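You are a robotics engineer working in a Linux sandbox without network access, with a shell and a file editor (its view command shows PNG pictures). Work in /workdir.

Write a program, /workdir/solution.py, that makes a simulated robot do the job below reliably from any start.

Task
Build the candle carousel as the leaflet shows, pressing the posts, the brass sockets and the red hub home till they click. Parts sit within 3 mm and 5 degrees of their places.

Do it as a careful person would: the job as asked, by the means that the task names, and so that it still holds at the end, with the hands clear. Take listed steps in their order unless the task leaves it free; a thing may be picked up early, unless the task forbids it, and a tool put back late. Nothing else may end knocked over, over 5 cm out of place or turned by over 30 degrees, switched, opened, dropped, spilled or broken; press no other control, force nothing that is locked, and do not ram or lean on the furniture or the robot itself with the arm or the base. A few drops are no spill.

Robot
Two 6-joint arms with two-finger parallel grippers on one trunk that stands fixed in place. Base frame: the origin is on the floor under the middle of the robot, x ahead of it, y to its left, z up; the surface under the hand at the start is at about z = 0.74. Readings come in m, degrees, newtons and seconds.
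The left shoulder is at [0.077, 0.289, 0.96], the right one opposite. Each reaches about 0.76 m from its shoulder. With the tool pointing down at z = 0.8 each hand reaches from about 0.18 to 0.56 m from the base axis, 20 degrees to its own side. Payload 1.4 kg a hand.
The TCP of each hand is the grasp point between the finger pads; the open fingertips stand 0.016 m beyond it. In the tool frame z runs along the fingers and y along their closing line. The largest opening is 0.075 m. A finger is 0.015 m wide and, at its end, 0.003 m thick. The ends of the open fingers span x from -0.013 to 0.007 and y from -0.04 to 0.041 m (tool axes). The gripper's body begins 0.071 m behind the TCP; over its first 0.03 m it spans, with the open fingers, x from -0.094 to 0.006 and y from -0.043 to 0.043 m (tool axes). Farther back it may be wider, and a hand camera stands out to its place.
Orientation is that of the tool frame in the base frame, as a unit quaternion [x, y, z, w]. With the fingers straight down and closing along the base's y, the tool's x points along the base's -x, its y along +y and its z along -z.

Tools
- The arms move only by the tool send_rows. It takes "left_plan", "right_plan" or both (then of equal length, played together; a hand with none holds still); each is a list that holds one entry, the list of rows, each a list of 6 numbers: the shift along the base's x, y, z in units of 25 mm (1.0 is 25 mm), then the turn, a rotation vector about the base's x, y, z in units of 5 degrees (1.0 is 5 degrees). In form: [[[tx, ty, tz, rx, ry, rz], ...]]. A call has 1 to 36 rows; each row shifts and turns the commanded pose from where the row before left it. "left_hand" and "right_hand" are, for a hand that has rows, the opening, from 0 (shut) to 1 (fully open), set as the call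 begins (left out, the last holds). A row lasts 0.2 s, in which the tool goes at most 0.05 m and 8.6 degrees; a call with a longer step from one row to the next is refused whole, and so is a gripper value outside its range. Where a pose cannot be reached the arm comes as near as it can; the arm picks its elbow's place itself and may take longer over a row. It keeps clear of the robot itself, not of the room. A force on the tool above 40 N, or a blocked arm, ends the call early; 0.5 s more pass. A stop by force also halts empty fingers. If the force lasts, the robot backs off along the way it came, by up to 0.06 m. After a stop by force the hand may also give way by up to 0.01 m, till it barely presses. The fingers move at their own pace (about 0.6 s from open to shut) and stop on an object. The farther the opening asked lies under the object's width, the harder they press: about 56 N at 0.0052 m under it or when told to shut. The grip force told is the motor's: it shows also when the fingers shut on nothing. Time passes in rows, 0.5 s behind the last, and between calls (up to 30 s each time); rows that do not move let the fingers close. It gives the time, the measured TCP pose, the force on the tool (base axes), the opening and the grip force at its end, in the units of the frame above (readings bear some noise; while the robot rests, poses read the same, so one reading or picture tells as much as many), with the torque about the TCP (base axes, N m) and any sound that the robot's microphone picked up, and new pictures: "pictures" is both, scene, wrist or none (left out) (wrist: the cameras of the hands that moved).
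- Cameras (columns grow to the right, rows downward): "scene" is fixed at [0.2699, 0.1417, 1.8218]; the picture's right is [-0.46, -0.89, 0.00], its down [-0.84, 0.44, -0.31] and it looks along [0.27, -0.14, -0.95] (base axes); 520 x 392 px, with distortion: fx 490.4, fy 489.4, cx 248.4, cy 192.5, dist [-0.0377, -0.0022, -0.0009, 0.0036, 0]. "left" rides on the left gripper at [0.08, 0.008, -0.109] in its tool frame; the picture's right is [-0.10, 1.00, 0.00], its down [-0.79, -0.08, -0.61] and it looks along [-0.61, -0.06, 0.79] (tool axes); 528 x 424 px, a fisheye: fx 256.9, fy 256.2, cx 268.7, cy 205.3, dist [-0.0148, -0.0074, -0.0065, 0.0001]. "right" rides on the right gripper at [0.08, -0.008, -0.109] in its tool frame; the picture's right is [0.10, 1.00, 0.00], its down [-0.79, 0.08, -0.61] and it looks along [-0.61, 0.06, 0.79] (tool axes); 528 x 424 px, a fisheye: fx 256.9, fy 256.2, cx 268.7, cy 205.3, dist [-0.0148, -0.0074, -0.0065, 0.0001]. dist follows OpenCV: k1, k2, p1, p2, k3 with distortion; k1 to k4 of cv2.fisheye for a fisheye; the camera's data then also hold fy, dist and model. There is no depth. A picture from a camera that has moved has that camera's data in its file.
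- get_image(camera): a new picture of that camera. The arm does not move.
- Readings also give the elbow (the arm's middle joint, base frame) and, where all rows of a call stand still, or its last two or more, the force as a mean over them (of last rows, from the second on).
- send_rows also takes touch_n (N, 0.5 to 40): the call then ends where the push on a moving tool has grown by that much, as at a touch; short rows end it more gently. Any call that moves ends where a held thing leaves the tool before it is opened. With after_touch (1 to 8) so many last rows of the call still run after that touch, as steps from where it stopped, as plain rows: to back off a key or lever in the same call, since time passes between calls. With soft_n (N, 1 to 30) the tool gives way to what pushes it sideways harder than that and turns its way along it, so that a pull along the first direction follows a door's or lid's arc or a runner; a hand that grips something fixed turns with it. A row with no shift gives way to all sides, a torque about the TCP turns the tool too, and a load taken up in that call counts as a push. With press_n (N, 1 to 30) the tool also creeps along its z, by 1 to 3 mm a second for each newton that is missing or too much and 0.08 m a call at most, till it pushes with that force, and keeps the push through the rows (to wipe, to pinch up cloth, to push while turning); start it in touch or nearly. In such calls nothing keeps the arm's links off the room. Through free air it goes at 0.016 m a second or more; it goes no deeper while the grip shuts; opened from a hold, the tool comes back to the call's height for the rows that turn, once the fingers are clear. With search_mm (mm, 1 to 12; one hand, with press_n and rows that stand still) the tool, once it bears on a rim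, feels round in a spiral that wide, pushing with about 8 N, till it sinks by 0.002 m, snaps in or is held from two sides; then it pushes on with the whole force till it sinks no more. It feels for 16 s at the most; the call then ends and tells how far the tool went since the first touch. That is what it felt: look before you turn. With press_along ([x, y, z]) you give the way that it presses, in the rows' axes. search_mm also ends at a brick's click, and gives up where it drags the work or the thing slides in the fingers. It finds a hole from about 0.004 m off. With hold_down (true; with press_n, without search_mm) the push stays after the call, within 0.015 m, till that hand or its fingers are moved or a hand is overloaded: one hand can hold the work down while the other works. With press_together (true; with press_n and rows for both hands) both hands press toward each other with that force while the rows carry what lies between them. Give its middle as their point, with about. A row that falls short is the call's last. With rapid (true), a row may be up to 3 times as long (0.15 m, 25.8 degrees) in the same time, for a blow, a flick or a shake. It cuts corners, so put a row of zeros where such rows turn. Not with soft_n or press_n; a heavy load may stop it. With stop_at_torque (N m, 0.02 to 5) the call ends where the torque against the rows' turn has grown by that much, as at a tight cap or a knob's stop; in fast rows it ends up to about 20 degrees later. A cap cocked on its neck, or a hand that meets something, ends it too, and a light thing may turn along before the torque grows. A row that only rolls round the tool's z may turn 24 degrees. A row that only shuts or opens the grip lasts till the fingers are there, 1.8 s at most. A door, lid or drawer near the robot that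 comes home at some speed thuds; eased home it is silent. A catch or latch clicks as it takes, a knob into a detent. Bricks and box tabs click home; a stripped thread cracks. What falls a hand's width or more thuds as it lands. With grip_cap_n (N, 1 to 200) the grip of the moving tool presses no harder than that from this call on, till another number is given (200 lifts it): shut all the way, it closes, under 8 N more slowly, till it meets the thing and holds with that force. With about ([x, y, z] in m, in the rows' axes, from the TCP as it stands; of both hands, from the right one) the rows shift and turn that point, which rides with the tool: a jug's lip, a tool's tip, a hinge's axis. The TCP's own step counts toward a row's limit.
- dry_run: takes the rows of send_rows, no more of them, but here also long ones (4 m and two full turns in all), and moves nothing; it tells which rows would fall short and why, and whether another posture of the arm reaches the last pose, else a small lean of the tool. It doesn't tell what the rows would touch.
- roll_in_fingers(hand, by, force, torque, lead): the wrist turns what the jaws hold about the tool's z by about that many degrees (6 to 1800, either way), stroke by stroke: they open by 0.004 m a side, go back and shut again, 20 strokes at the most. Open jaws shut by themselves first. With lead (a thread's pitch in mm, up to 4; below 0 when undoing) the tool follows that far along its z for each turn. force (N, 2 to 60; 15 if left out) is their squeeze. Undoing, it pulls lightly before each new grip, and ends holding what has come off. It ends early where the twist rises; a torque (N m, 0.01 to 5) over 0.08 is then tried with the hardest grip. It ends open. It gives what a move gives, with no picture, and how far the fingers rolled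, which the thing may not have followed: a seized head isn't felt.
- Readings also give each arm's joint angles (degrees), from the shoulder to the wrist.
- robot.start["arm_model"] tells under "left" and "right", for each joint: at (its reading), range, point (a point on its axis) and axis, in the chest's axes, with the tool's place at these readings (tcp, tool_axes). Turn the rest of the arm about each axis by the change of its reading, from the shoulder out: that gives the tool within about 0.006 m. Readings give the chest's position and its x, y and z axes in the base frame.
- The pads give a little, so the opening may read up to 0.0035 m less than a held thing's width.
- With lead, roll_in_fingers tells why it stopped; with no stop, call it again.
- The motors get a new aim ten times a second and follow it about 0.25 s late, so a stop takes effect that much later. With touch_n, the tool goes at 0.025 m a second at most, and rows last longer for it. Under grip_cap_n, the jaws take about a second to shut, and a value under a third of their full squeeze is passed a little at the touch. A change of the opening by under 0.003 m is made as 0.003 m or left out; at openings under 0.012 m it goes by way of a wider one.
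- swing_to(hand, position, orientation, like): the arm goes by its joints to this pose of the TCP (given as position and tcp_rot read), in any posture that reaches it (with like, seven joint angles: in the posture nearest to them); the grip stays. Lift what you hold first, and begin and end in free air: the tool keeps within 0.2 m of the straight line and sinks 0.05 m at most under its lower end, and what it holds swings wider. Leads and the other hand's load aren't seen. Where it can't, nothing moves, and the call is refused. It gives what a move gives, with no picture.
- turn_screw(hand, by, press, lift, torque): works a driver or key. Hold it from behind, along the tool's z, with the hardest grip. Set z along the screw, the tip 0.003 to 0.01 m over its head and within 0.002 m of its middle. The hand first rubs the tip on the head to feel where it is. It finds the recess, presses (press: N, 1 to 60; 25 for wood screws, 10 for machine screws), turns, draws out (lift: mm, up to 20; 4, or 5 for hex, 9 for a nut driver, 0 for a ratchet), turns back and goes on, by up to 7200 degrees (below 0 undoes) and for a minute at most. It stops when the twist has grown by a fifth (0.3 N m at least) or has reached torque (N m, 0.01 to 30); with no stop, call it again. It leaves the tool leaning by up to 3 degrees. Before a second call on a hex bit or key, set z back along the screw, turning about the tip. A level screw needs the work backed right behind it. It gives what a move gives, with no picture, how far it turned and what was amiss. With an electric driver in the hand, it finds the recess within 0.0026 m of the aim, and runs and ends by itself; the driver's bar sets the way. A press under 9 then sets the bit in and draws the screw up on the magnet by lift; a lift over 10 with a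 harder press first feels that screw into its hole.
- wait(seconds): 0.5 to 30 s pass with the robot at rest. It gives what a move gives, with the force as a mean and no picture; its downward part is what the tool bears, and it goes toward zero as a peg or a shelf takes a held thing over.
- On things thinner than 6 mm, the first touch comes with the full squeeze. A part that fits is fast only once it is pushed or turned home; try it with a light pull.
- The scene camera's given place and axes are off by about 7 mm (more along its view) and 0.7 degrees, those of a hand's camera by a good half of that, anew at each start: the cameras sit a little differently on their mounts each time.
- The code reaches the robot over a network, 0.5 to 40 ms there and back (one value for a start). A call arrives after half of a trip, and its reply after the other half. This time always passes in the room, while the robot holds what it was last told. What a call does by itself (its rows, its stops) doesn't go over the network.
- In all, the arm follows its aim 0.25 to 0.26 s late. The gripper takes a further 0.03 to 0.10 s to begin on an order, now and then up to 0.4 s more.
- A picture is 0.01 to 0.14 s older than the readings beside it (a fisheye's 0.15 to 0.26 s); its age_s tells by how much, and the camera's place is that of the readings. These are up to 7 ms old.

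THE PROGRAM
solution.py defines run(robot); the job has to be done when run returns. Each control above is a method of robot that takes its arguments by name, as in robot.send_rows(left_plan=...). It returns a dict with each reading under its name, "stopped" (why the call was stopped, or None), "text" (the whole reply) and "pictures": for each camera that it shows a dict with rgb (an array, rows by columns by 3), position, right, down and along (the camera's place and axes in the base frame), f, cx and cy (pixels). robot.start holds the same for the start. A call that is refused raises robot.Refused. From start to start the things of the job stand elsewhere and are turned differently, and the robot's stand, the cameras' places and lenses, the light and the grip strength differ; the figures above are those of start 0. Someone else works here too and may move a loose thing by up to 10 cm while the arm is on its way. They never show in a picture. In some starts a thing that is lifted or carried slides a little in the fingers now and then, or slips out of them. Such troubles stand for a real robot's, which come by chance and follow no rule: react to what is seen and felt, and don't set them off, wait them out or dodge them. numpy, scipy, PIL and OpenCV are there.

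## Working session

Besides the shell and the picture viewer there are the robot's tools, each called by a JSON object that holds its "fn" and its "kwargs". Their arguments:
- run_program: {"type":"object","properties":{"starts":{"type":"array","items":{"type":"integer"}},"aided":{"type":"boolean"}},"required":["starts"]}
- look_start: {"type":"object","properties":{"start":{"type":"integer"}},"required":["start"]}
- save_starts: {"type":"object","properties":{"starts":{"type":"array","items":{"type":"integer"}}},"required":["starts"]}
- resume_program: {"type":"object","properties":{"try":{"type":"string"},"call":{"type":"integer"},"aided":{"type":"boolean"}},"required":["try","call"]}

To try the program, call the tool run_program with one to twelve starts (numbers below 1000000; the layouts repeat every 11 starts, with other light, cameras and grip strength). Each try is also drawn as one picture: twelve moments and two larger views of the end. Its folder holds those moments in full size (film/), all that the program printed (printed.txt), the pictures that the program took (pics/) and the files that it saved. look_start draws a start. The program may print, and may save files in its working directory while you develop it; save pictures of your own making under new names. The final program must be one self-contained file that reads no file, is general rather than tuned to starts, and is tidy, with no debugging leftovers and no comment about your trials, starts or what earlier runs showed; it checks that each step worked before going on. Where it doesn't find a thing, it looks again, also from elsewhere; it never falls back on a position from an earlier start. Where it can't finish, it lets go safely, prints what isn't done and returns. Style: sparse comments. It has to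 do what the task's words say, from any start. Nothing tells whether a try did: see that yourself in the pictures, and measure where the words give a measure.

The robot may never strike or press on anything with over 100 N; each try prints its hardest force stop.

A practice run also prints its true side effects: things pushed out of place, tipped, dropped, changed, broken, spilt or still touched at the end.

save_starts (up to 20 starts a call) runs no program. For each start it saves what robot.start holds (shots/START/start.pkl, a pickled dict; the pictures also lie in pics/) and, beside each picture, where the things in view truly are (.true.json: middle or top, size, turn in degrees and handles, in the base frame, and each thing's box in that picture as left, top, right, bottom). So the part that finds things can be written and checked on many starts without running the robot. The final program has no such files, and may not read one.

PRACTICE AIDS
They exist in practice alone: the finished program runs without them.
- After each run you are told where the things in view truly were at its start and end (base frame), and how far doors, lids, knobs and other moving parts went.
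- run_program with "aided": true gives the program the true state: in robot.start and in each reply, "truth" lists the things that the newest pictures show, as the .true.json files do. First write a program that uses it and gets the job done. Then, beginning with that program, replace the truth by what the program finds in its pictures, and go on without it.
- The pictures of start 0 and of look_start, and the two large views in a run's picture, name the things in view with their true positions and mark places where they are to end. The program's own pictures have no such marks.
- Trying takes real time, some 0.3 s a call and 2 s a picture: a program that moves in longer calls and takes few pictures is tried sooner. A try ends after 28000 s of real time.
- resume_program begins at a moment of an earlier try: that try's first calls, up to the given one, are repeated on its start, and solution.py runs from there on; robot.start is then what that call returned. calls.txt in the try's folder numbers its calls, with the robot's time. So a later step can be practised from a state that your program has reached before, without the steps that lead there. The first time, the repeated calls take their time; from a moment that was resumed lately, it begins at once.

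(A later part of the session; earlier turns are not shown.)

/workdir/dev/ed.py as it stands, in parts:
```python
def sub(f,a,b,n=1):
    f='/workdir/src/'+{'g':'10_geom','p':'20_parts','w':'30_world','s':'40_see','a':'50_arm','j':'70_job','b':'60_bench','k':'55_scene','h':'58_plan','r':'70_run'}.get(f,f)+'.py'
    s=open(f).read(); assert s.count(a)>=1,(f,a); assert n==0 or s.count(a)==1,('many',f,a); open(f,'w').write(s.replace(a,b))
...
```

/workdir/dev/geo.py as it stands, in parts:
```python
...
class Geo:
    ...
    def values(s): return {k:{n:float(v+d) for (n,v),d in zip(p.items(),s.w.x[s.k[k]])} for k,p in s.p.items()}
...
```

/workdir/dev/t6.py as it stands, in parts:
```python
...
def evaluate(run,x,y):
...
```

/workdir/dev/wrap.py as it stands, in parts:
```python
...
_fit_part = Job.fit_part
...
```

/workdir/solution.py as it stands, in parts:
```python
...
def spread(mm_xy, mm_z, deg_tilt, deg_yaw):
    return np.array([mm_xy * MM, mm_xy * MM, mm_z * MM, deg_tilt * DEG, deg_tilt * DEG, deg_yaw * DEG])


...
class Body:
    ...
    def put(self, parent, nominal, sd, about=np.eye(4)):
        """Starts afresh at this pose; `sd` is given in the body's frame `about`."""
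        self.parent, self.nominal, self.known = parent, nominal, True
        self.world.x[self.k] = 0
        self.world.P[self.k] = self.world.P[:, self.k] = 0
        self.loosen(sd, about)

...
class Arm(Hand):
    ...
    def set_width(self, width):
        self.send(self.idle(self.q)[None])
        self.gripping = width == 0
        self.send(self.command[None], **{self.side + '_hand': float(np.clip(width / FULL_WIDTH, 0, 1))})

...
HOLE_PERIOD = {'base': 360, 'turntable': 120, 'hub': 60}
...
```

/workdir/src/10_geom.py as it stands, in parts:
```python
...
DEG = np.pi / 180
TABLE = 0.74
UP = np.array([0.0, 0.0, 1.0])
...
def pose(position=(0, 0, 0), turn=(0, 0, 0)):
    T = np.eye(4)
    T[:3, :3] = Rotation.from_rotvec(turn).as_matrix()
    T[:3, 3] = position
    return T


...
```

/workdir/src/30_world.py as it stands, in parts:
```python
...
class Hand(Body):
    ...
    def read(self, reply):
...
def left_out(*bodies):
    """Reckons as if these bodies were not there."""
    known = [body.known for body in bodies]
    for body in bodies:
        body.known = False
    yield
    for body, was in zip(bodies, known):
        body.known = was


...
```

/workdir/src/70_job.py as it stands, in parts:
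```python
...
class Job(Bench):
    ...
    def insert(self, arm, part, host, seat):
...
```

```bash
cd /workdir && cat src/70_job.py
```

```text
# ---------------------------------------------------------------- the job

BEST_PLACE, BEST_YAW = np.array([0.455, -0.01]), 3 * DEG


class Job(Bench):
    def __init__(self, robot):
        super().__init__(robot)
        self.done, self.drawn_to = 0, None
        self.homes = {part: (part.parent, part.nominal) for parts in self.stock.values() for part in parts}

    # -------------------------------------------------------- planning

    def grips(self, kind):
        """Tool poses in the part's frame, and how much each is preferred."""
        best = 28 if KINDS[kind].press else 38
        options = [(place(*at) @ tool_turn(0.0, pitch * DEG) @ pose(-PAD), -0.06 * abs(pitch - best) - 0.5 * i)
                   for i, at in enumerate(KINDS[kind].grips) for pitch in range(24, 62, 4)]
        return np.array([g for g, _ in options]), np.array([p for _, p in options]) * MM

    def rate(self, arm, part, at, grips, rise, press=False):
        """For each grip, the best of the part's equal turns at a pose: its merit and the part's pose."""
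        kind = KINDS[part.kind]
        bearing = heading(at[:3, 3] - arm.chain.points[0]) - heading(at[:3, 0])
        spots = np.array([at @ place(yaw=t) for t in kind.turns or bearing / DEG + np.arange(-60, 61, 10)])
        tools = (spots[None] @ grips[:, None]).reshape(-1, 4, 4)
        q, reach = arm.posture(tools)
        high, high_reach = arm.posture(shifted(tools, UP * rise))
        reach = np.minimum(reach, high_reach)
        merit = -0.003 * np.abs(q[:, 4] - np.pi / 2) - 0.008 * ramp(high[:, 2], 60 * DEG, 20 * DEG)
        if press:
            # The command of a hard push lies far beyond the tool, and has to keep off the robot's trunk too.
            reach = np.minimum(reach, 72 * DEG - q[:, 3])
            pushing = arm.chain.forward(q + arm.give(arm.chain.jacobian(q), -28 * UP))[0] @ arm.camera.local()
            merit -= 0.4 * np.maximum(0.205 - pushing[:, 0, 3], 0)
        k = reach > 3 * DEG
        merit[~k] = -1
        if k.any():
            with left_out(part, self.fence):
                gaps = [arm.room(q[k] + (high[k] - q[k]) * t, kind.opening, cap=0.016) for t in (0, 0.5, 1)]
            merit[k] += np.min(gaps, 0) + 0.3 * np.mean(gaps, 0) - 0.005 * ramp(reach[k], 12 * DEG, 3 * DEG)
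        merit = merit.reshape(len(grips), -1)
        points = apply(inverse(grips), np.vstack([s.balls[:, :3] for s in part.solids]))
        own = np.min([s.distance(points).min(1) for s in arm.solids], 0)
        return np.minimum(merit.max(1), own + 0.005), spots[merit.argmax(1)]

    def plan(self, arm, part, goal, press=False):
        """The grip, in the part's frame, that leaves most room both where the part is and at its goal; and that room."""
        grips, liking = self.grips(part.kind)
        taking, spots = self.rate(arm, part, part.pose(), grips, 0.03)
        fitting, _ = self.rate(arm, part, goal, grips, KINDS[part.kind].depth + 0.015, press)
        i = (np.minimum(taking, fitting) + 0.2 * (taking + fitting) + liking).argmax()
        note('plan', part.kind, i, taking[i] * 1000, fitting[i] * 1000)
        return inverse(part.pose()) @ spots[i] @ grips[i], min(taking[i], fitting[i])

    def aim(self, arm, part, host, seat):
        """The seat, turned to suit the grip that the hand has; None if no turn suits it."""
        kind, grip = KINDS[part.kind], inverse(part.local())
        ahead = place(yaw=0 if kind.turns else -heading(-grip[:3, 0]) / DEG)
        press = kind.press and host.rides_on(self.base)
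        merit, spots = self.rate(arm, part, host.pose() @ seat, (ahead @ grip)[None], kind.depth + 0.015, press)
        note('aim', merit * 1000)
        return inverse(host.pose()) @ spots[0] @ ahead if merit[0] > -6 * MM else None

    def way_in(self, arm, poses):
        """Postures for these tool poses, led by the roomy one from which a straight line goes to the first."""
        q, reach = arm.posture(np.array(poses))
        if reach.min() < -2 * DEG:
            raise Trouble(f'the {arm.side} arm cannot reach that far')
        return np.vstack([arm.way_out(q[0], arm.room), q])

    # -------------------------------------------------------- taking

    def grasp(self, arm, part, grip):
        kind, home = KINDS[part.kind], self.root(part)

        def above(height):
            return shifted(part.pose() @ grip, UP * height)

        arm.withdraw()
        arm.set_width(kind.opening)
        self.go(arm, self.way_in(arm, [above(0.022), above(0)]))
        self.look(arm.side, part)
        seen = self.shares.get(part, 0.4)
        arm.line(above(0.022))
        self.look(arm.side, part)
        if max(seen, self.shares.get(part, 0.4)) < 0.3:
            self.lose(part)
            raise Trouble(f'the {part.kind} is not in its place')
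        arm.settle(above(0.02), PAD, np.array([1, 1, 0.2, 0.05, 0.05, 0.05]), 2 * MM)
        arm.line(above(0.001), 0.03)
        for height in (0, 1.5 * MM, 3 * MM):
            self.look(arm.side, part)
            arm.settle(above(height), PAD, np.array([1, 1, 0.7, 0.04, 0.04, 0.04]), 1 * MM)
            note('grip miss', arm.miss(above(0), PAD) * U)
            held = inverse(arm.pose()) @ part.pose()
            arm.set_width(0)
            note('width', arm.width)
            if abs(arm.width + MM - kind.width) < 3 * MM:
                break
            arm.set_width(kind.opening)
            home.loosen(spread(2, 0, 0, 1))
        else:
            raise Trouble(f'the {part.kind} was not gripped')
        # The pads centre the part and square it to themselves.
        spot = apply(grip, PAD)
        across = grip[:3, 1] if kind.turns else held[1, :3] * [1, 1, 0]
        square = pose(turn=np.cross(held[:3, :3] @ unit(across), [0, 1, 0])) @ held
        part.put(arm, shifted(square, apply(held, spot) * [1, 0, 1] - apply(square, spot)),
                 spread(0, 0, 0, 3 * (part.kind in HOLE_PERIOD)))
        self.slide(part)
        if home is not part:
            home.loosen(spread(2, 0, 0, 1))

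    def draw_vane(self, arm, part):
        """Eases a vane's peg out of the rack. A drooping vane jams there, so its blade is raised first."""
        rack, start, peg = self.things['rack'], arm.pose(), part.pose() @ place(z=-8)
        for tilt in (3, 4.5, 2, 3.5, 5.5):
            upright = peg @ pose(turn=(0, -tilt * DEG, 0)) @ inverse(peg) @ start
            arm.line(shifted(upright, UP * MM), 0.01, free=False)
            arm.line(shifted(upright, UP * 0.013), 0.015, free=False)
            saved, spot = self.world.save(), apply(inverse(rack.pose()), peg[:3, 3])
            rack.loosen(spread(3, 4, 2, 2))
            self.fit(self.shot(arm.side), rack.group())
            rise = apply(rack.pose(), spot)[2] - peg[2, 3]
            self.world.restore(saved)
            note('drawn', tilt, rise * 1000, arm.miss(upright, PAD) * U)
            if rise < 4 * MM:
                return
            arm.line(start, 0.015, free=False)
        self.release(arm, part, *self.homes[part])
        raise Trouble('the vane sticks in the rack')

    def take(self, arm, part, goal):
        grip, room = self.plan(arm, part, goal, KINDS[part.kind].press)
        if room < -5 * MM:
            raise Trouble(f'there is no room to fit the {part.kind}')
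        source = part.parent
        self.grasp(arm, part, grip)
        height = arm.pose()[2, 3] + max(0.032, (KINDS[part.kind].depth + 0.01) * source.rides_on(self.base))
        if source is self.things['rack']:
            self.draw_vane(arm, part)
        arm.line(shifted(arm.pose(), UP * (height - arm.pose()[2, 3])), 0.03, free=False)
        self.look(arm.side, part)
        note('in hand', self.world.x[part.k] * U, self.shares.get(part))

    # -------------------------------------------------------- fitting

    def jostle(self, host, amount=1.0):
        """Allows for the host's having been touched."""
        self.root(host).loosen(spread(1, 0, 0, 0.5) * amount)
        if host.rides_on(self.turntable):
            self.turntable.loosen(spread(0.2, 0, 0.4, 3) * amount)

    def release(self, arm, part, host, seat):
        kind = KINDS[part.kind]
        arm.set_width(kind.opening)
        part.put(host, seat, spread(0.5, 3, 2, 4 if part.kind in HOLE_PERIOD or kind.turns else 0))
        self.jostle(host, 2)
        arm.line(shifted(arm.pose(), UP * 0.032), 0.04)

    def insert(self, arm, part, host, seat):
        kind, building = KINDS[part.kind], host.rides_on(self.base)
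        weights, press = np.array([1, 1, 0, 0.015, 0.015, kind.lever]), kind.press and building

        def goal(height):
            return shifted(host.pose() @ seat, UP * height) @ inverse(part.local())

        def tip():
            return apply(part.local(), UP * kind.tip)

        def miss(height):
            return arm.miss(goal(height), tip())

        def look(both):
            self.world.focus = apply(host.pose() @ seat, UP * (kind.tip + kind.depth + 0.005))
            self.look(arm.side, host, part)
            seen = self.shares.get(part, 0)
            if both and watched:
                if part.parent is arm:
                    self.slide(part, 0.4)
                self.look(arm.other.side, host, part)
            return max(seen, self.shares.get(part, 0))

        def hover(gate, height):
            back = arm.fall(tip())[:3] * [1, 1, 0] * min(height, 8 * MM)
            arm.line(shifted(goal(gate + height), -back), 0.03, free=miss(gate)[2] < -2 * MM)

        def line_up(gate, bias):
            for i in range(5):
                look(both=i % 2 == 0)
                off = miss(gate - 0.7 * MM)
                aside = norm((off + arm.fall(tip()) * off[2] + np.r_[bias, 0, 0, 0]) * weights)
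                note('hover', off * U, aside * 1000)
                if aside > 5 * MM or norm(off[3:5]) > 2.5 * DEG or not 1.5 * MM < -off[2] < 10 * MM:
                    hover(gate, 13 * MM)
                    hover(gate, 5 * MM)
                    continue
                arm.settle(shifted(goal(gate - 0.7 * MM), bias), tip(), weights, 0.45 * MM, falling=True)
                if aside < 1.1 * MM:
                    break
            off = miss(gate)
            return -0.012 < off[2] < 0 and norm((off + arm.fall(tip()) * off[2])[:2]) < 3.5 * MM

        def enter(gate):
            note('aligned', (miss(gate) + arm.fall(tip()) * (miss(gate)[2] - 0.7 * MM)) * U, miss(gate)[2] * 1000)
            arm.dip(tip(), (4.5 if gate == kind.gates[-1] else 9) * MM - miss(gate)[2])
            note('dip', miss(gate) * U)
            if miss(gate)[2] < 3 * MM:
                arm.wiggle(tip())
                note('wiggle', miss(gate) * U)
            for force in (19, 27) if press else (8,):
                if (1 if force > 20 else 0) * MM < miss(gate)[2] < 3.5 * MM and not arm.clicked:
                    arm.push(tip(), force)
                    note('pushed', miss(gate) * U)
            self.jostle(host)
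            return arm.clicked or miss(gate)[2] > 3.5 * MM

        def bring_home():
            if not arm.clicked:
                arm.line(goal(-1.5 * MM), 0.015, free=False)
            note('down', miss(0) * U)
            for force in (19, 25, 30, 35) if press else ():
                if not arm.clicked:
                    arm.push(tip(), force)
            for _ in range(2):
                if not press and miss(0)[2] < -1 * MM:
                    arm.wiggle(tip())
            note('seated', miss(0) * U, self.world.x[part.k] * U)
            if not arm.clicked and miss(0)[2] < -(2 if press else 3.5) * MM:
                raise Trouble(f'the {part.kind} does not go home')

        way = self.way_in(arm, [goal(h) for h in (kind.depth + 0.015, 0, max(kind.depth + 0.015, 0.032), kind.depth + 0.005)])
        mouth = apply(host.pose() @ seat, UP * (kind.tip + kind.depth))
        marks = mouth + np.array([(0, 0, 2), (0, 0, 6), (12, 0, 8), (-12, 0, 8), (0, 12, 8), (0, -12, 8)]) * MM
        watched = self.watch(arm.other, marks, part, way)
        self.go(arm, way)
        self.slide(part, 0.5)
        look(both=False)
        if norm(miss(kind.depth + 0.015)[:3]) > 0.02:
            arm.line(goal(kind.depth + 0.015))
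            look(both=False)
        arm.clicked = False
        for gate in kind.gates:
            for attempt in range(7):
                hover(gate, 5 * MM)
                bias = (0.5 + 0.15 * attempt) * MM * (attempt > 1) * np.array([np.cos(2.4 * attempt), np.sin(2.4 * attempt), 0])
                if line_up(gate, bias) and enter(gate):
                    break
                self.slide(part, 0.4)
                arm.line(shifted(arm.pose(), UP * max(miss(gate)[2] + 0.012, 0)), 0.03, free=False)
            else:
                raise Trouble(f'the {part.kind} does not go in')
        bring_home()
        self.release(arm, part, host, seat)
        if press and arm.clicked:
            with suppress(Trouble):
                look(both=True)
            note('placed', part.kind, self.world.x[part.k] * U, self.shares.get(part), part.pose()[:3, 3] * 1000)
            return
        seen = look(both=True)
        note('placed', part.kind, self.world.x[part.k] * U, seen, part.pose()[:3, 3] * 1000)
        if seen < 0.35:
            self.lose(part)
            raise Trouble(f'the {part.kind} is not in its place')

    def sits(self, part, host, holes):
        """Whether a part is seen to sit in one of these places."""
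        T = part.local()
        near = any(norm(T[:3, 3] - np.array(hole[:3]) * MM) < 3.2 * MM for hole in holes)
        return part.known and part.parent is host and near and T[2, 2] > np.cos(5 * DEG)

    # -------------------------------------------------------- turning the work to the hands

    def draw_base(self):
        """Slides the base, by its pin or by a part pressed into it, to where both arms reach all of it well."""
        base, arm, start = self.base, self.arms['right'], self.base.pose()
        if self.drawn_to is not None and norm(start[:3, 3] - self.drawn_to) < 0.03:
            return
        offsets = np.stack(np.meshgrid(*[np.linspace(-0.08, 0.08, 33)] * 2), -1).reshape(-1, 2)
        shifts = np.c_[BEST_PLACE + offsets - start[:2, 3], np.zeros(len(offsets))]
        track = start[:3, 3] + UP * 0.01 + np.linspace(0, 1, 9)[:, None, None] * shifts
        gaps = np.min([s.distance(apply(inverse(b.pose()), track)) for b in self.world.bodies
                       if b.present() and b.rides_on(self.table) and not b.rides_on(base) for s in b.solids if s.hides], 0)
        gaps -= base.solids[0].radius
        cost = norm(offsets * [1.5, 1], axis=1) + 2 * np.maximum(0.04 - gaps[-1], 0) + (gaps.min(0) < min(gaps[0, 0] - MM, 0.012))
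        shift, turn = shifts[cost.argmin()], np.clip(BEST_YAW - wrap(heading(start[:3, 0])), -10 * DEG, 10 * DEG)
        handles = [b for b in base.group() if b.parent is base and b.kind in ('post', 'socket')]
        handles = handles if self.turntable.parent is base else [self.pin]
        if cost.min() < 1 and (norm(shift) > 0.02 or abs(turn) > 8 * DEG):
            end, nominal, plans = shifted(start, shift) @ pose(turn=UP * turn), base.nominal, []
            for handle in handles:
                grips = self.grips(handle.kind)[0]
                merit, spots = self.rate(arm, handle, handle.pose(), grips, 0.03)
                tools = inverse(start) @ spots @ grips
                base.nominal = inverse(self.table.pose()) @ end @ inverse(base.local()) @ nominal
                q, reach = arm.posture(end @ tools)
                with left_out(handle, self.fence):
                    merit = np.where(reach > 3 * DEG, np.minimum(merit, arm.room(q, KINDS[handle.kind].opening)), -1)
                base.nominal = nominal
                plans.append((merit.max(), handle, tools[merit.argmax()]))
            room, handle, tool = max(plans, key=lambda plan: plan[0])
            note('draw', shift * 1000, turn / DEG, handle.kind, room * 1000)
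            if room > 0:
                self.drag(arm, handle, inverse(handle.local()) @ tool, end)
        self.drawn_to = base.pose()[:3, 3]

    def drag(self, arm, handle, grip, end):
        base, seat = self.base, handle.local()
        self.grasp(arm, handle, grip)
        hold = inverse(arm.pose()) @ base.pose()
        goal = end @ inverse(hold)
        try:
            arm.line(goal, 0.03, free=False, force=2 * unit(arm.miss(goal, PAD)[:3]))
            arm.send(arm.idle(arm.q)[None])
        finally:
            base.put(self.table, self.level(handle.pose() @ inverse(seat)), spread(4, 0.2, 0.1, 5), seat)
            handle.put(base, seat, spread(0.2, 0.2, 0.3, 0))
        arm.set_width(KINDS[handle.kind].opening)
        arm.line(shifted(arm.pose(), UP * 0.032), 0.04)
        self.look(arm.side, base)
        note('base now', self.world.x[base.k] * U, base.pose()[:3, 3] * 1000, heading(base.pose()[:3, 0]) / DEG)

    def spin(self, arm, host, turn, ideal):
        """Turns the turntable by up to `turn`, with the open fingers either side of a tree or a vane."""
        rotor, handles = self.turntable, [b for b in host.group() if b.parent is host and b.known and b.kind in ('tree', 'vane')]
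        if not handles:
            return False
        kind = KINDS[handles[0].kind]
        opening = kind.width + (0.009 if host is rotor else 0.016)

        def tools(angle, k):
            spots = np.array([apply(h.pose() @ place(*kind.grips[0]), UP * 3 * MM) for h in handles]) - host.pose()[:3, 3]
            yaw = ideal + np.pi * (host is rotor) + share[k] * (wrap(heading(spots[which[k]].T) - ideal) + angle)
            return shifted(tool_turn(yaw, pitch[k]), host.pose()[:3, 3] + apply(pose(turn=UP * angle), spots[which[k]])) @ pose(-PAD)

        radius = norm((handles[0].local() @ place(*kind.grips[0]))[:2, 3])
        lag = np.sign(turn) * (0.7 * (opening - kind.width) + 2 * MM) / radius
        which, pitch, share = (a.ravel() for a in np.meshgrid(range(len(handles)), np.arange(40, 62, 5) * DEG, (0.3, 0.5, 0.7)))
        alive, least, nominal, reached = np.arange(len(which)), np.ones(len(which)), rotor.nominal, 0
        for angle in np.linspace(0, turn + lag, int(abs(turn + lag) / (6 * DEG)) + 2):
            q, reach = arm.posture(np.concatenate([tools(angle, alive), shifted(tools(angle, alive), UP * 0.025)]))
            rotor.nominal = nominal @ pose(turn=UP * angle)
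            with left_out(self.fence):
                gaps = np.where(reach > 4 * DEG, arm.room(q, opening, cap=0.01), -1).reshape(2, -1).min(0)
            rotor.nominal = nominal
            if gaps.max() < 2 * MM:
                break
            least[alive] = np.minimum(least[alive], gaps)
            alive, reached = alive[gaps >= 2 * MM], angle
        note('spin', turn / DEG, reached / DEG, lag / DEG, least[alive].max() * 1000)
        if abs(reached) < abs(lag) + 12 * DEG:
            return False
        k = alive[[(least[alive] + 0.002 * share[alive]).argmax()]]
        self.park(arm.other)
        arm.withdraw()
        arm.set_width(opening)
        self.go(arm, self.way_in(arm, [shifted(tools(0, k)[0], UP * 0.025)]))
        self.look(arm.side, host)
        arm.line(shifted(tools(0, k)[0], UP * 0.025))
        self.look(arm.side, host)
        arm.settle(shifted(tools(0, k)[0], UP * 0.025), PAD, np.array([1, 1, 0.2, 0.05, 0.05, 0.05]), 1.5 * MM)
        arm.line(tools(0, k)[0], 0.03)
        arm.glide(np.concatenate([tools(reached * t, k) for t in eased(abs(reached) / (25 * DEG))]))
        arm.line(tools(reached - 0.7 * lag, k)[0], 0.02)
        rotor.put(rotor.parent, rotor.local() @ pose(turn=UP * (reached - lag)), spread(0.3, 0.3, 0.5, 7))
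        self.jostle(host)
        arm.line(shifted(arm.pose(), UP * 0.028), 0.04)
        self.look(arm.side, host)
        note('spun', self.world.x[rotor.k] * U)
        return True

    def present(self, arm, part, host, holes):
        """Turns one of the empty holes to where the arm reaches it well, and gives its seat."""
        if len(holes) == 1:
            return place(*holes[0])
        if host is self.turntable:
            ideal, slack, limit = heading(self.base.pose()[:3, 0]) + 175 * DEG, 35 * DEG, 60 * DEG
        else:
            ideal, slack, limit = heading(host.pose()[:3, 3] - arm.chain.points[0]) - 8 * DEG, 15 * DEG, 40 * DEG
        taken = [b.local()[:3, 3] for b in host.group() if b.parent is host and b is not part]
        seats = [place(*h) for h in holes if all(norm(t - place(*h)[:3, 3]) > 8 * MM for t in taken)]
        for spins_left in range(3 * (part.parent is not arm), -1, -1):
            turns = np.array([wrap(ideal - heading(host.pose()[:3, :3] @ (s[:3, 3] * [1, 1, 0]))) for s in seats])
            i = (np.abs(turns) - 0.3 * turns * (np.abs(turns) > limit)).argmin()
            note('present', turns / DEG)
            if abs(turns[i]) < slack or not spins_left or not self.spin(arm, host, turns[i], ideal):
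                return seats[i]

    # -------------------------------------------------------- mishaps

    def load(self, arm):
        return next((b for b in self.world.bodies if b.parent is arm and b.kind in KINDS), None)

    def lose(self, part):
        part.put(self.table, self.level(part.pose()), np.zeros(6))
        if part in self.homes:
            part.known = False
        else:
            self.missing.append(part)

    def seek(self, part, host, holes):
        """Looks for a lost part."""
        places = [self.homes[part], *[(host, place(*hole)) for hole in holes]]
        for side in self.arms:
            shot = self.shot(side)
            for parent, spot in places:
                saved = self.world.save()
                part.put(parent, spot, spread(0.5, 3, 2, 2))
                if self.fit(shot, self.root(part).group())[1].get(part, 0) > 0.6:
                    return
                self.world.restore(saved)
        raise Trouble(f'the {part.kind} is lost')

    def put_back(self, arm, part):
        """Returns a held part to where it came from."""
        home, seat = self.homes[part]
        self.insert(arm, part, home, self.aim(arm, part, home, seat))

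    def recover(self):
        """Gets the hands clear after a mishap and learns anew where everything is."""
        for arm in self.arms.values():
            arm.send(arm.idle(arm.q)[None])
            part = self.load(arm)
            if part and arm.width < 0.4 * KINDS[part.kind].width:
                self.lose(part)
            if arm.gripping and not self.load(arm):
                arm.set_width(arm.width + 0.016)
        for name in self.cameras:
            self.scan(name)
        for arm in self.arms.values():
            arm.withdraw()
        self.survey()

    def persist(self, action, *args):
        for attempts_left in range(6, -1, -1):
            try:
                if attempts_left < 6:
                    self.recover()
                return action(*args)
            except Trouble as trouble:
                note('TROUBLE', trouble)
                if not attempts_left:
                    raise

    # -------------------------------------------------------- the leaflet

    def steps(self):
        """Each part, what it goes on, and the places open to it."""
        stock, base = self.stock, self.base
        return [*[(part, base, [hole]) for part, hole in zip(stock['post'][::-1], POST_HOLES)],
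                (self.turntable, base, [(0, 0, 26.6)]),
                *[(part, self.turntable, TREE_HOLES) for part in stock['tree']],
                (self.things['bar'], base, [(0, 0, 152.6)]),
                *[(part, base, [hole]) for part, hole in zip(stock['socket'], SOCKET_HOLES)],
                *[(part, socket, [(0, 0, 5.4)]) for part, socket in zip(stock['candle'], stock['socket'])],
                (self.hub, self.turntable, [(0, 0, 153.5)]),
                *[(part, self.hub, VANE_HOLES) for part in stock['vane']]]

    def fit_part(self, part, host, holes):
        arm = self.arms[KINDS[part.kind].side]
        if not part.known:
            self.seek(part, host, holes)
        if self.sits(part, host, holes):
            return
        if part.parent is not arm:
            self.draw_base()
            self.take(arm, part, host.pose() @ self.present(arm, part, host, holes))
        seat = self.aim(arm, part, host, self.present(arm, part, host, holes))
        if seat is None:
            self.put_back(arm, part)
            raise Trouble(f'the {part.kind} cannot be fitted from that grip')
        self.insert(arm, part, host, seat)
        if not (KINDS[part.kind].press and arm.clicked or self.sits(part, host, holes)):
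            raise Trouble(f'the {part.kind} does not sit right')

    def build(self):
        if not self.done:
            self.park(self.arms['left'])
            self.persist(self.survey, 6)
        for step in self.steps()[self.done:]:
            self.persist(self.fit_part, *step)
            self.done += 1
        for arm in self.arms.values():
            self.park(arm)


def run(robot):
    Job(robot).build()
```

```bash
cd /workdir/dev && cat mk.sh && cat wrap.py && cat rp.py && cat res.py && cat t6.py && cat n.sh && cat ed.py && ls; ls ../ ; ls ../runs 2>/dev/null | tail -5
```

```text
cd /workdir; cat src/[1-9]*.py $@ dev/wrap.py > solution.py; python3 -c "import solution"


# ---- development wrapper
import sys as _sys, pickle as _pk, time as _tm, os as _os, traceback as _tb, base64 as _b64
_KEYS = ('stopped', 'text', 'taken', 'truth', 'pictures', 'clock', 'wall')
class _Rec:
    def __init__(s, robot, start):
        s.r = robot; s.start = start; s.Refused = robot.Refused; s.log = [('start', {}, start)]; s.n = 0
    def __getattr__(s, name):
        def f(**k):
            r = getattr(s.r, name)(**k); s.n += 1; r['wall'] = _tm.time()
            s.log.append((name, k, {a: ({c: {x: y for x, y in p.items() if x != 'rgb'} for c, p in b.items()} if a == 'pictures' else b) for a, b in r.items() if a != 'text' or r.get('stopped') or 'reach' in b}))
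            if r.get('stopped') or any(k not in _KEYS and not k.startswith(('left', 'right', 'chest')) for k in r): note('REPLY', r.get('stopped'), {k: v for k, v in r.items() if k not in _KEYS and not k.startswith(('left', 'right', 'chest'))})
            return r
        return f
_T0 = _tm.time(); _LOG = []; _SNAP = []; _STATE = []; _CK = {}
def _f(v):
    if isinstance(v, (float, np.floating)): return '%.3g' % v
    if isinstance(v, (list, tuple)): return '[' + ' '.join(_f(a) for a in v) + ']'
    if isinstance(v, np.ndarray): return '[' + ' '.join('%.1f' % a if abs(v).max() > 1.5 else '%.2f' % a for a in v.ravel()) + ']'
    return str(v)
def note(*w):
    if w[0] == 'fit':
        _, shot, bodies, res = w
        if sum(c for s, c in res) < 1: return
        cam = shot.camera.parent.side if shot.camera.parent else 'scene'
        w = ['  fit', cam, ' '.join('%s:%.2f/%d' % (b.kind[:4], s, c) for b, (s, c) in zip(bodies, res) if c > 0), 's%.1f' % getattr(shot, 'surprise', 0)]
        if hasattr(shot, 'last'):
            o, wt, seen, fit = shot.last; _SNAP.append((REC.n, cam, w[2], (o['uv'] + o['normal'] * fit[:, None]).astype('f2'), wt.astype('f2'), o['plain']))
    _LOG.append('%d %s' % (REC.n, ' '.join(_f(a) for a in w))); open('live.txt', 'a').write(_LOG[-1] + '\n')
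def _state(W):
    return [(None if b.parent is None else W.bodies.index(b.parent), b.nominal, b.known) for b in W.bodies]
_match = Shot.match
def _m(s, bodies):
    W = s.world; first = not _STATE or _STATE[-1][0] != REC.n
    _STATE.append((REC.n, W.bodies.index(s.camera), [W.bodies.index(b) for b in bodies], W.x.copy(), W.P.astype('f4') if first else None,
                   _state(W), [(b.q, b.play, b.width) for b in W.bodies if b.kind == 'hand'], s.camera.balance, W.focus))
    out = _match(s, bodies); _STATE[-1] += (W.x.copy(),)
    return out
Shot.match = _m
_ARM = ('q', 'play', 'width', 'breakaway', 'command', 'doubt')
_fit_part = Job.fit_part
def _fp(job, *a):
    W = job.world
    _CK[REC.n] = dict(n=REC.n, x=W.x.copy(), P=W.P.copy(), bodies=_state(W), done=job.done, arms={s: {k: np.copy(getattr(m, k)) if k != 'width' else m.width for k in _ARM} for s, m in job.arms.items()},
                      balance={c: getattr(b, 'balance', None) for c, b in job.cameras.items()}, rnd=RANDOM.bit_generator.state)
    note('STEP', job.done, a[0].kind, 'cpu %.0f wall %.0f' % (_tm.process_time(), _tm.time() - _T0))
    return _fit_part(job, *a)
Job.fit_part = _fp
_init = Job.__init__
def _i(job, robot):
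    _init(job, robot)
    if RESUME:
        c, W = RESUME[1], job.world; W.x, W.P, job.done = c['x'], c['P'], c['done']; RANDOM.bit_generator.state = c['rnd']
        for b, (p, nom, kn) in zip(W.bodies, c['bodies']): b.parent, b.nominal, b.known = None if p is None else W.bodies[p], nom, kn
        for s, m in job.arms.items():
            m.__dict__.update(c['arms'][s])
            for f, sg in zip(m.fingers, (-1, 1)): f.nominal = pose((0, sg * m.width / 2, 0))
        for n, b in c['balance'].items():
            if b is not None: job.cameras[n].balance = b
Job.__init__ = _i
RESUME = _pk.loads(_b64.b64decode(RESUME)) if 'RESUME' in globals() else None
_run = run
def run(robot):
    global REC
    REC = _Rec(robot, RESUME[0] if RESUME else robot.start); np.set_printoptions(precision=2, suppress=True, linewidth=190)
    if RESUME: REC.n = RESUME[1]['n']; REC.log += [('', {}, {})] * REC.n
    try: _run(REC)
    except Exception: print(' < '.join(f.name for f in _tb.extract_tb(_sys.exc_info()[2])[::-1][:5]), _tb.format_exc().strip().split('\n')[-1]); open('tb.txt', 'w').write(_tb.format_exc())
    finally:
        for n, v in dict(log=REC.log, snap=_SNAP, state=_STATE, ck=_CK).items(): _pk.dump(v, open(n + '.pkl', 'wb'))
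        open('notes.txt', 'w').write('\n'.join(_LOG) + '\n'); print('cpu %.0f calls %d' % (_tm.process_time(), REC.n))
from lib import *
class Replay:
    def __init__(s,run):
        run=sorted(glob.glob(f'/workdir/runs/{run}*'))[0].split('/')[-1]
        s.run=run; s.L=load(run); s.S=pickle.load(open(f'/workdir/runs/{run}/state.pkl','rb')); s.snap=pickle.load(open(f'/workdir/runs/{run}/snap.pkl','rb'))
        fs=[f for f in sorted(glob.glob(f'/workdir/runs/{run}/pics/*.png'),key=lambda f:int(f.split('/')[-1].split('_')[0])) if not f.split('/')[-1].startswith('000')]
        s.files={}
        fs=fs[::-1]
        for i,(n,k,r) in list(enumerate(s.L))[:0:-1]:
            for c in r.get('pictures',{}):
                f=next((f for f in fs if f.endswith(c+'.png')),None)
                if f: fs.remove(f); s.files[i]=(c,f)
        class R: start=s.L[0][2]
        s.job=Job(R)
    def rgb(s,call): return np.array(Image.open(s.files[call][1]).convert('RGB'))
    def state(s,call,after=False):
        st=[t for t in s.S if t[0]<=call][-1] if after else next(t for t in s.S if t[0]>=call)
        n,cam,bodies,x,P,B,H,bal=st[:8]; W=s.job.world; W.focus=st[8] if len(st)>8 else np.zeros(3)
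        if after: H=next(t for t in s.S if t[0]>=call)[6]
        W.x=(st[9] if after and len(st)>9 else x).copy(); W.P=None if P is None else P.astype(float)
        for b,(p,nom,kn) in zip(W.bodies,B): b.parent=None if p is None else W.bodies[p]; b.nominal=nom; b.known=kn
        for h,(q,play,w) in zip([b for b in W.bodies if b.kind=='hand'],H): h.q,h.play,h.width=q,play,w; h.fingers[0].nominal=pose((0,-w/2,0)); h.fingers[1].nominal=pose((0,w/2,0))
        return [W.bodies[i] for i in bodies]
    def shot(s,call):
        c,f=s.files[call]; p=dict(s.L[call][2]['pictures'][c],rgb=s.rgb(call)); cam=s.job.cameras[c]
        st=next((t for t in s.S if s.job.world.bodies[t[1]] is cam),None)
        if st: cam.balance=st[7]
        return Shot(cam,p)
    def fitted(s,call,scale=1,last=True):
        im=cv2.resize(s.rgb(call),None,fx=scale,fy=scale,interpolation=cv2.INTER_CUBIC)
        for n,cam,label,uv,wt,plain in s.snap:
            if n==call:
                for u,a,pl in zip(uv,wt,plain):
                    cv2.circle(im,tuple(int(v) for v in np.round((u+0.5)*scale-0.5)),1 if scale>2 else 0,(0,255,255) if a>0.5 else (0,0,255) if pl else (255,0,255),-1)
        return im
# res.py RUN step [stop]: builds solution.py that resumes at the start of a step
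import sys,glob,pickle,base64,os
d=sorted(glob.glob(f'/workdir/runs/{sys.argv[1]}*'))[0]; ck=pickle.load(open(d+'/ck.pkl','rb')); start=pickle.load(open(d+'/log.pkl','rb'))[0][2]
c=next(c for c in ck.values() if c['done']==int(sys.argv[2]))
extra=f"\nRESUME = {base64.b64encode(pickle.dumps((start,c)))!r}\n"
if len(sys.argv)>3: extra+=f"_steps = Job.steps\nJob.steps = lambda s: _steps(s)[:{sys.argv[3]}]\n"
open('/tmp/res.py','w').write(extra); os.system('sh /workdir/dev/mk.sh /tmp/res.py'); print(d.split('/')[-1],'call',c['n'])
from rp import *
def put(p,h,s): p.put(h,s,np.zeros(6))
def show(j,part,host,seat):
    kind=KINDS[part.kind]; arm=j.arms[kind.side]
    g,l=j.grips(part.kind)
    t,sp=j.rate(arm,part,part.pose(),g,[],0.03); f,fs=j.rate(arm,part,host.pose()@seat,g,[],kind.depth+0.015)
    i=(np.minimum(t,f)+0.2*(t+f)+l).argmax()
    q=arm.posture(shifted(fs[i]@g[i],UP*kind.depth))[0]/DEG; q0=arm.posture(sp[i]@g[i])[0]/DEG
    put(part,host,seat)
    return '%s p%.0f %.0f/%.0f e%.0f/%.0f'%(part.kind[:4],np.arccos(-g[i][2,2])/DEG,max(t[i]*1e3,-99),max(f[i]*1e3,-99),q0[2],q[2])
def evaluate(run,x,y):
    r=Replay(run); j=r.job; c=[c for c in pickle.load(open(f'/workdir/runs/{r.run}/ck.pkl','rb')).values() if c['done']==0][0]
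    r.state(c['n'],after=True); j.world.P=c['P']; b=j.base
    for a in j.arms.values():
        way=1 if a.side=='left' else -1
        a.q=a.posture(shifted(tool_turn(way*0.5,0.1),(0.24,way*0.43,0.98)))[0]
    T=b.pose(); T[:2,3]=x,y; put(b,j.table,j.level(T)); out=[]
    for n,(p,h,holes) in enumerate(j.steps()):
        seat=place(*holes[0])
        if p.kind=='tree': seat=place(*holes[n-3]); put(j.turntable,b,place(z=27.2,yaw=175-holes[n-3][3]))
        if p.kind=='vane':
            seat=place(*holes[n-14]); a=j.arms['left']
            put(j.turntable,b,place(z=27.2,yaw=(heading(b.pose()[:3,3]-a.chain.points[0])-heading(b.pose()[:3,0]))/DEG-8-holes[n-14][3]))
        if n in (3,4,10,15,17,18): put(p,h,seat)
        else: out.append(show(j,p,h,seat))
    print(x,y,' | '.join(out),flush=True)
for xy in sys.argv[2:]: evaluate(sys.argv[1],*map(float,xy.split(',')))
# n.sh run [from] [to]: compact notes
f=$(ls -d /workdir/runs/$1* | head -1)/notes.txt
awk -v a=${2:-0} -v b=${3:-99999} '$1>=a && $1<=b' $f | grep -v -E "  fit|route|REPLY None|holes" 
def sub(f,a,b,n=1):
    f='/workdir/src/'+{'g':'10_geom','p':'20_parts','w':'30_world','s':'40_see','a':'50_arm','j':'70_job','b':'60_bench','k':'55_scene','h':'58_plan','r':'70_run'}.get(f,f)+'.py'
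    s=open(f).read(); assert s.count(a)>=1,(f,a); assert n==0 or s.count(a)==1,('many',f,a); open(f,'w').write(s.replace(a,b))
def between(f,a,b,new):
    f='/workdir/src/'+{'g':'10_geom','p':'20_parts','w':'30_world','s':'40_see','a':'50_arm','j':'70_job','b':'60_bench','k':'55_scene','h':'58_plan','r':'70_run'}.get(f,f)+'.py'
    s=open(f).read(); assert s.count(a)==1,(f,a); i=s.index(a); j=len(s) if b is None else s.index(b,i+1); open(f,'w').write(s[:i]+new+s[j:])
an1.py
an2.py
an3.py
an4.py
an5.py
an6.py
col.py
ed.py
exp2.py
exp3.py
exp4.py
exp5.py
exp6.py
exp_base.py
geo.py
gfit.py
kin.py
lib.py
mk.sh
n.sh
rec.pkl
rect.py
res.py
rp.py
sfm.py
t1.py
t10.py
t11.py
t12.py
t13.py
t14.py
t15.py
t16.py
t17.py
t18.py
t19.py
t2.py
t20.py
t21.py
t22.py
t23.py
t24.py
t25.py
t26.py
t27.py
t3.py
t4.py
t5.py
t6.py
t7.py
t8.py
t9.py
v1.py
v2.py
vw.py
wrap.py
dev
pics
runs
shots
solution.py
src
start0
view
023_start38
023_start39
023_start40
023_start41
024_start0
```

```bash
cd /workdir/dev && export OMP_NUM_THREADS=1 && cat lib.py | head -20 && cat > /tmp/e1.py <<'EOF'
from ed import *
sub('w','''    yield
    for body, was in zip(bodies, known):
        body.known = was''','''    try:
        yield
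    finally:
        for body, was in zip(bodies, known):
            body.known = was''')
s=open('rp.py').read()
s=s.replace("        for b,(p,nom,kn) in zip(W.bodies,B)","        if len(B)==len(W.bodies)-1:\n            B=[(None if p is None else p+(p>=10),nom,kn) for p,nom,kn in B]; B.insert(10,(None,np.eye(4),True)); bodies=[i+(i>=10) for i in bodies]\n        for b,(p,nom,kn) in zip(W.bodies,B)")
open('rp.py','w').write(s)
s=open('t6.py').read()
s=s.replace("g,[],0.03)","g,0.03)").replace("g,[],kind.depth+0.015)","g,kind.depth+0.015,kind.press)")
s=s.replace("def evaluate(run,x,y):","def evaluate(run,x,y,yaw):").replace("T=b.pose(); T[:2,3]=x,y;","T=pose((x,y,TABLE),UP*yaw*DEG);").replace("print(x,y,","print(x,y,yaw,")
open('t6.py','w').write(s)
s=open('wrap.py').read()
s=s.replace("""    _CK[REC.n] = dict(n=REC.n,""","""    if any(c['done'] == job.done for c in _CK.values()): return _fit_part(job, *a)
    _CK[REC.n] = dict(n=REC.n, missing=[W.bodies.index(b) for b in job.missing], drawn_to=job.drawn_to,""")
s=s.replace("'command', 'doubt')","'command', 'doubt', 'gripping')").replace("np.copy(getattr(m, k)) if k != 'width' else m.width","np.copy(getattr(m, k)) if k not in ('width', 'gripping') else getattr(m, k)")
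s=s.replace("RANDOM.bit_generator.state = c['rnd']","RANDOM.bit_generator.state = c['rnd']; job.missing = [W.bodies[i] for i in c['missing']]; job.drawn_to = c['drawn_to']")
open('wrap.py','w').write(s)
EOF
PYTHONPATH=. python3 /tmp/e1.py && sh mk.sh && time python3 t6.py 023_start37 0.455,-0.01,3 0.47,-0.01,3 0.44,-0.01,3 0.455,-0.01,-8 0.455,-0.03,3 0.455,-0.01,12
```

```text
import glob, pickle, sys, os
sys.path.insert(0,'/workdir/dev')
from vw import *
for f in sorted(glob.glob('/workdir/src/[0-9]*.py')): exec(compile(open(f).read(),f,'exec'))
np.set_printoptions(precision=2,suppress=True,linewidth=190)
def overlay(shot,bodies,scale=2,rgb=None,wire=False):
    im=cv2.resize(shot.lens['rgb'],None,fx=scale,fy=scale,interpolation=cv2.INTER_CUBIC) if rgb is None else rgb
    P=lambda u:tuple(int(v) for v in np.round((np.array(u)+0.5)*scale-0.5))
    if wire:
        for b in bodies:
            for s in b.solids:
                k=s.outline(apply(inverse(b.pose()),shot.camera.pose()[:3,3]))
                for a,c in zip(s.a[k],s.b[k]):
                    uv,ok=shot.project(apply(b.pose(),np.linspace(a,c,8)))
                    for i in range(7):
                        if ok[i] and ok[i+1]: cv2.line(im,P(uv[i]),P(uv[i+1]),(0,255,255),1)
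        return im
    o=shot.outline(bodies)
    if o is None: return im
    off,m=shot.edges(o); w=(m*np.exp(-0.5*(off/0.9)**2)).sum(0)
0.455 -0.01 3.0 post p44 20/21 e88/94 | post p32 21/21 e66/105 | turn p36 21/21 e88/91 | tree p60 7/6 e123/135 | bar p28 6/18 e125/57 | sock p32 11/9 e90/62 | sock p52 11/5 e112/120 | sock p60 11/9 e115/142 | cand p56 21/21 e102/123 | cand p48 21/21 e89/137 | hub p28 10/21 e94/64 | vane p36 7/9 e140/61 | vane p32 3/5 e145/50 | vane p32 4/5 e143/50
0.47 -0.01 3.0 post p44 20/21 e88/91 | post p32 21/21 e66/101 | turn p36 21/21 e88/87 | tree p60 7/6 e123/132 | bar p36 5/18 e126/59 | sock p48 11/9 e111/64 | sock p52 11/9 e112/117 | sock p60 11/10 e115/139 | cand p52 21/21 e98/116 | cand p44 21/21 e83/130 | hub p28 10/20 e94/59 | vane p36 7/8 e140/55 | vane p32 3/3 e145/42 | vane p32 4/3 e143/42
0.44 -0.01 3.0 post p44 20/21 e88/98 | post p32 21/21 e66/109 | turn p36 21/21 e88/95 | tree p60 7/6 e123/138 | bar p24 6/19 e123/60 | sock p32 11/10 e90/63 | sock p52 11/1 e112/123 | sock p60 11/8 e115/139 | cand p56 21/21 e102/126 | cand p44 21/20 e83/135 | hub p28 10/21 e94/70 | vane p36 7/10 e140/66 | vane p32 3/7 e145/57 | vane p32 4/7 e143/57
0.455 -0.01 -8.0 post p44 20/21 e88/91 | post p32 21/21 e66/109 | turn p48 21/21 e106/110 | tree p48 6/5 e113/118 | bar p24 6/19 e123/61 | sock p28 11/10 e84/62 | sock p40 10/8 e98/77 | sock p60 11/4 e115/143 | cand p56 21/20 e102/118 | cand p48 21/20 e89/138 | hub p28 10/21 e94/64 | vane p36 7/9 e140/61 | vane p32 3/5 e145/50 | vane p32 4/5 e143/50
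0.455 -0.03 3.0 post p44 20/21 e88/99 | post p32 21/21 e66/108 | turn p36 21/21 e88/87 | tree p60 7/6 e123/138 | bar p28 6/19 e125/61 | sock p32 11/9 e90/62 | sock p52 11/3 e112/124 | sock p60 11/9 e115/139 | cand p52 21/21 e98/123 | cand p44 21/21 e83/135 | hub p28 10/20 e94/58 | vane p36 7/7 e140/54 | vane p32 3/3 e145/41 | vane p36 3/6 e147/54
0.455 -0.01 12.0 post p44 20/21 e88/98 | post p32 21/21 e66/102 | turn p36 21/20 e88/91 | tree p60 7/7 e123/137 | bar p40 5/17 e127/57 | sock p36 11/8 e96/60 | sock p52 11/7 e112/123 | sock p48 11/9 e103/135 | cand p52 21/21 e98/123 | cand p44 21/21 e83/131 | hub p28 10/21 e94/64 | vane p36 7/9 e140/61 | vane p32 3/5 e145/50 | vane p32 4/5 e143/50
real	0m27.157s
user	0m26.290s
sys	0m0.848s
```

```bash
cd /workdir/dev && cat > /tmp/e2.py <<'EOF'
from ed import *
sub('j','np.array([0.455, -0.01])','np.array([0.46, -0.01])')
sub('j','''        arm.set_width(kind.opening)
        part.put(host, seat, spread(0.5, 3, 2, 4 if part.kind in HOLE_PERIOD or kind.turns else 0))
''','''        part.put(host, seat, spread(0.5, 3, 2, 4 if part.kind in HOLE_PERIOD or kind.turns else 0))
        arm.set_width(kind.opening)
''')
EOF
PYTHONPATH=. python3 /tmp/e2.py && sh mk.sh && python3 -m pyflakes ../solution.py 2>/dev/null | head
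```

```text
(no output)
```

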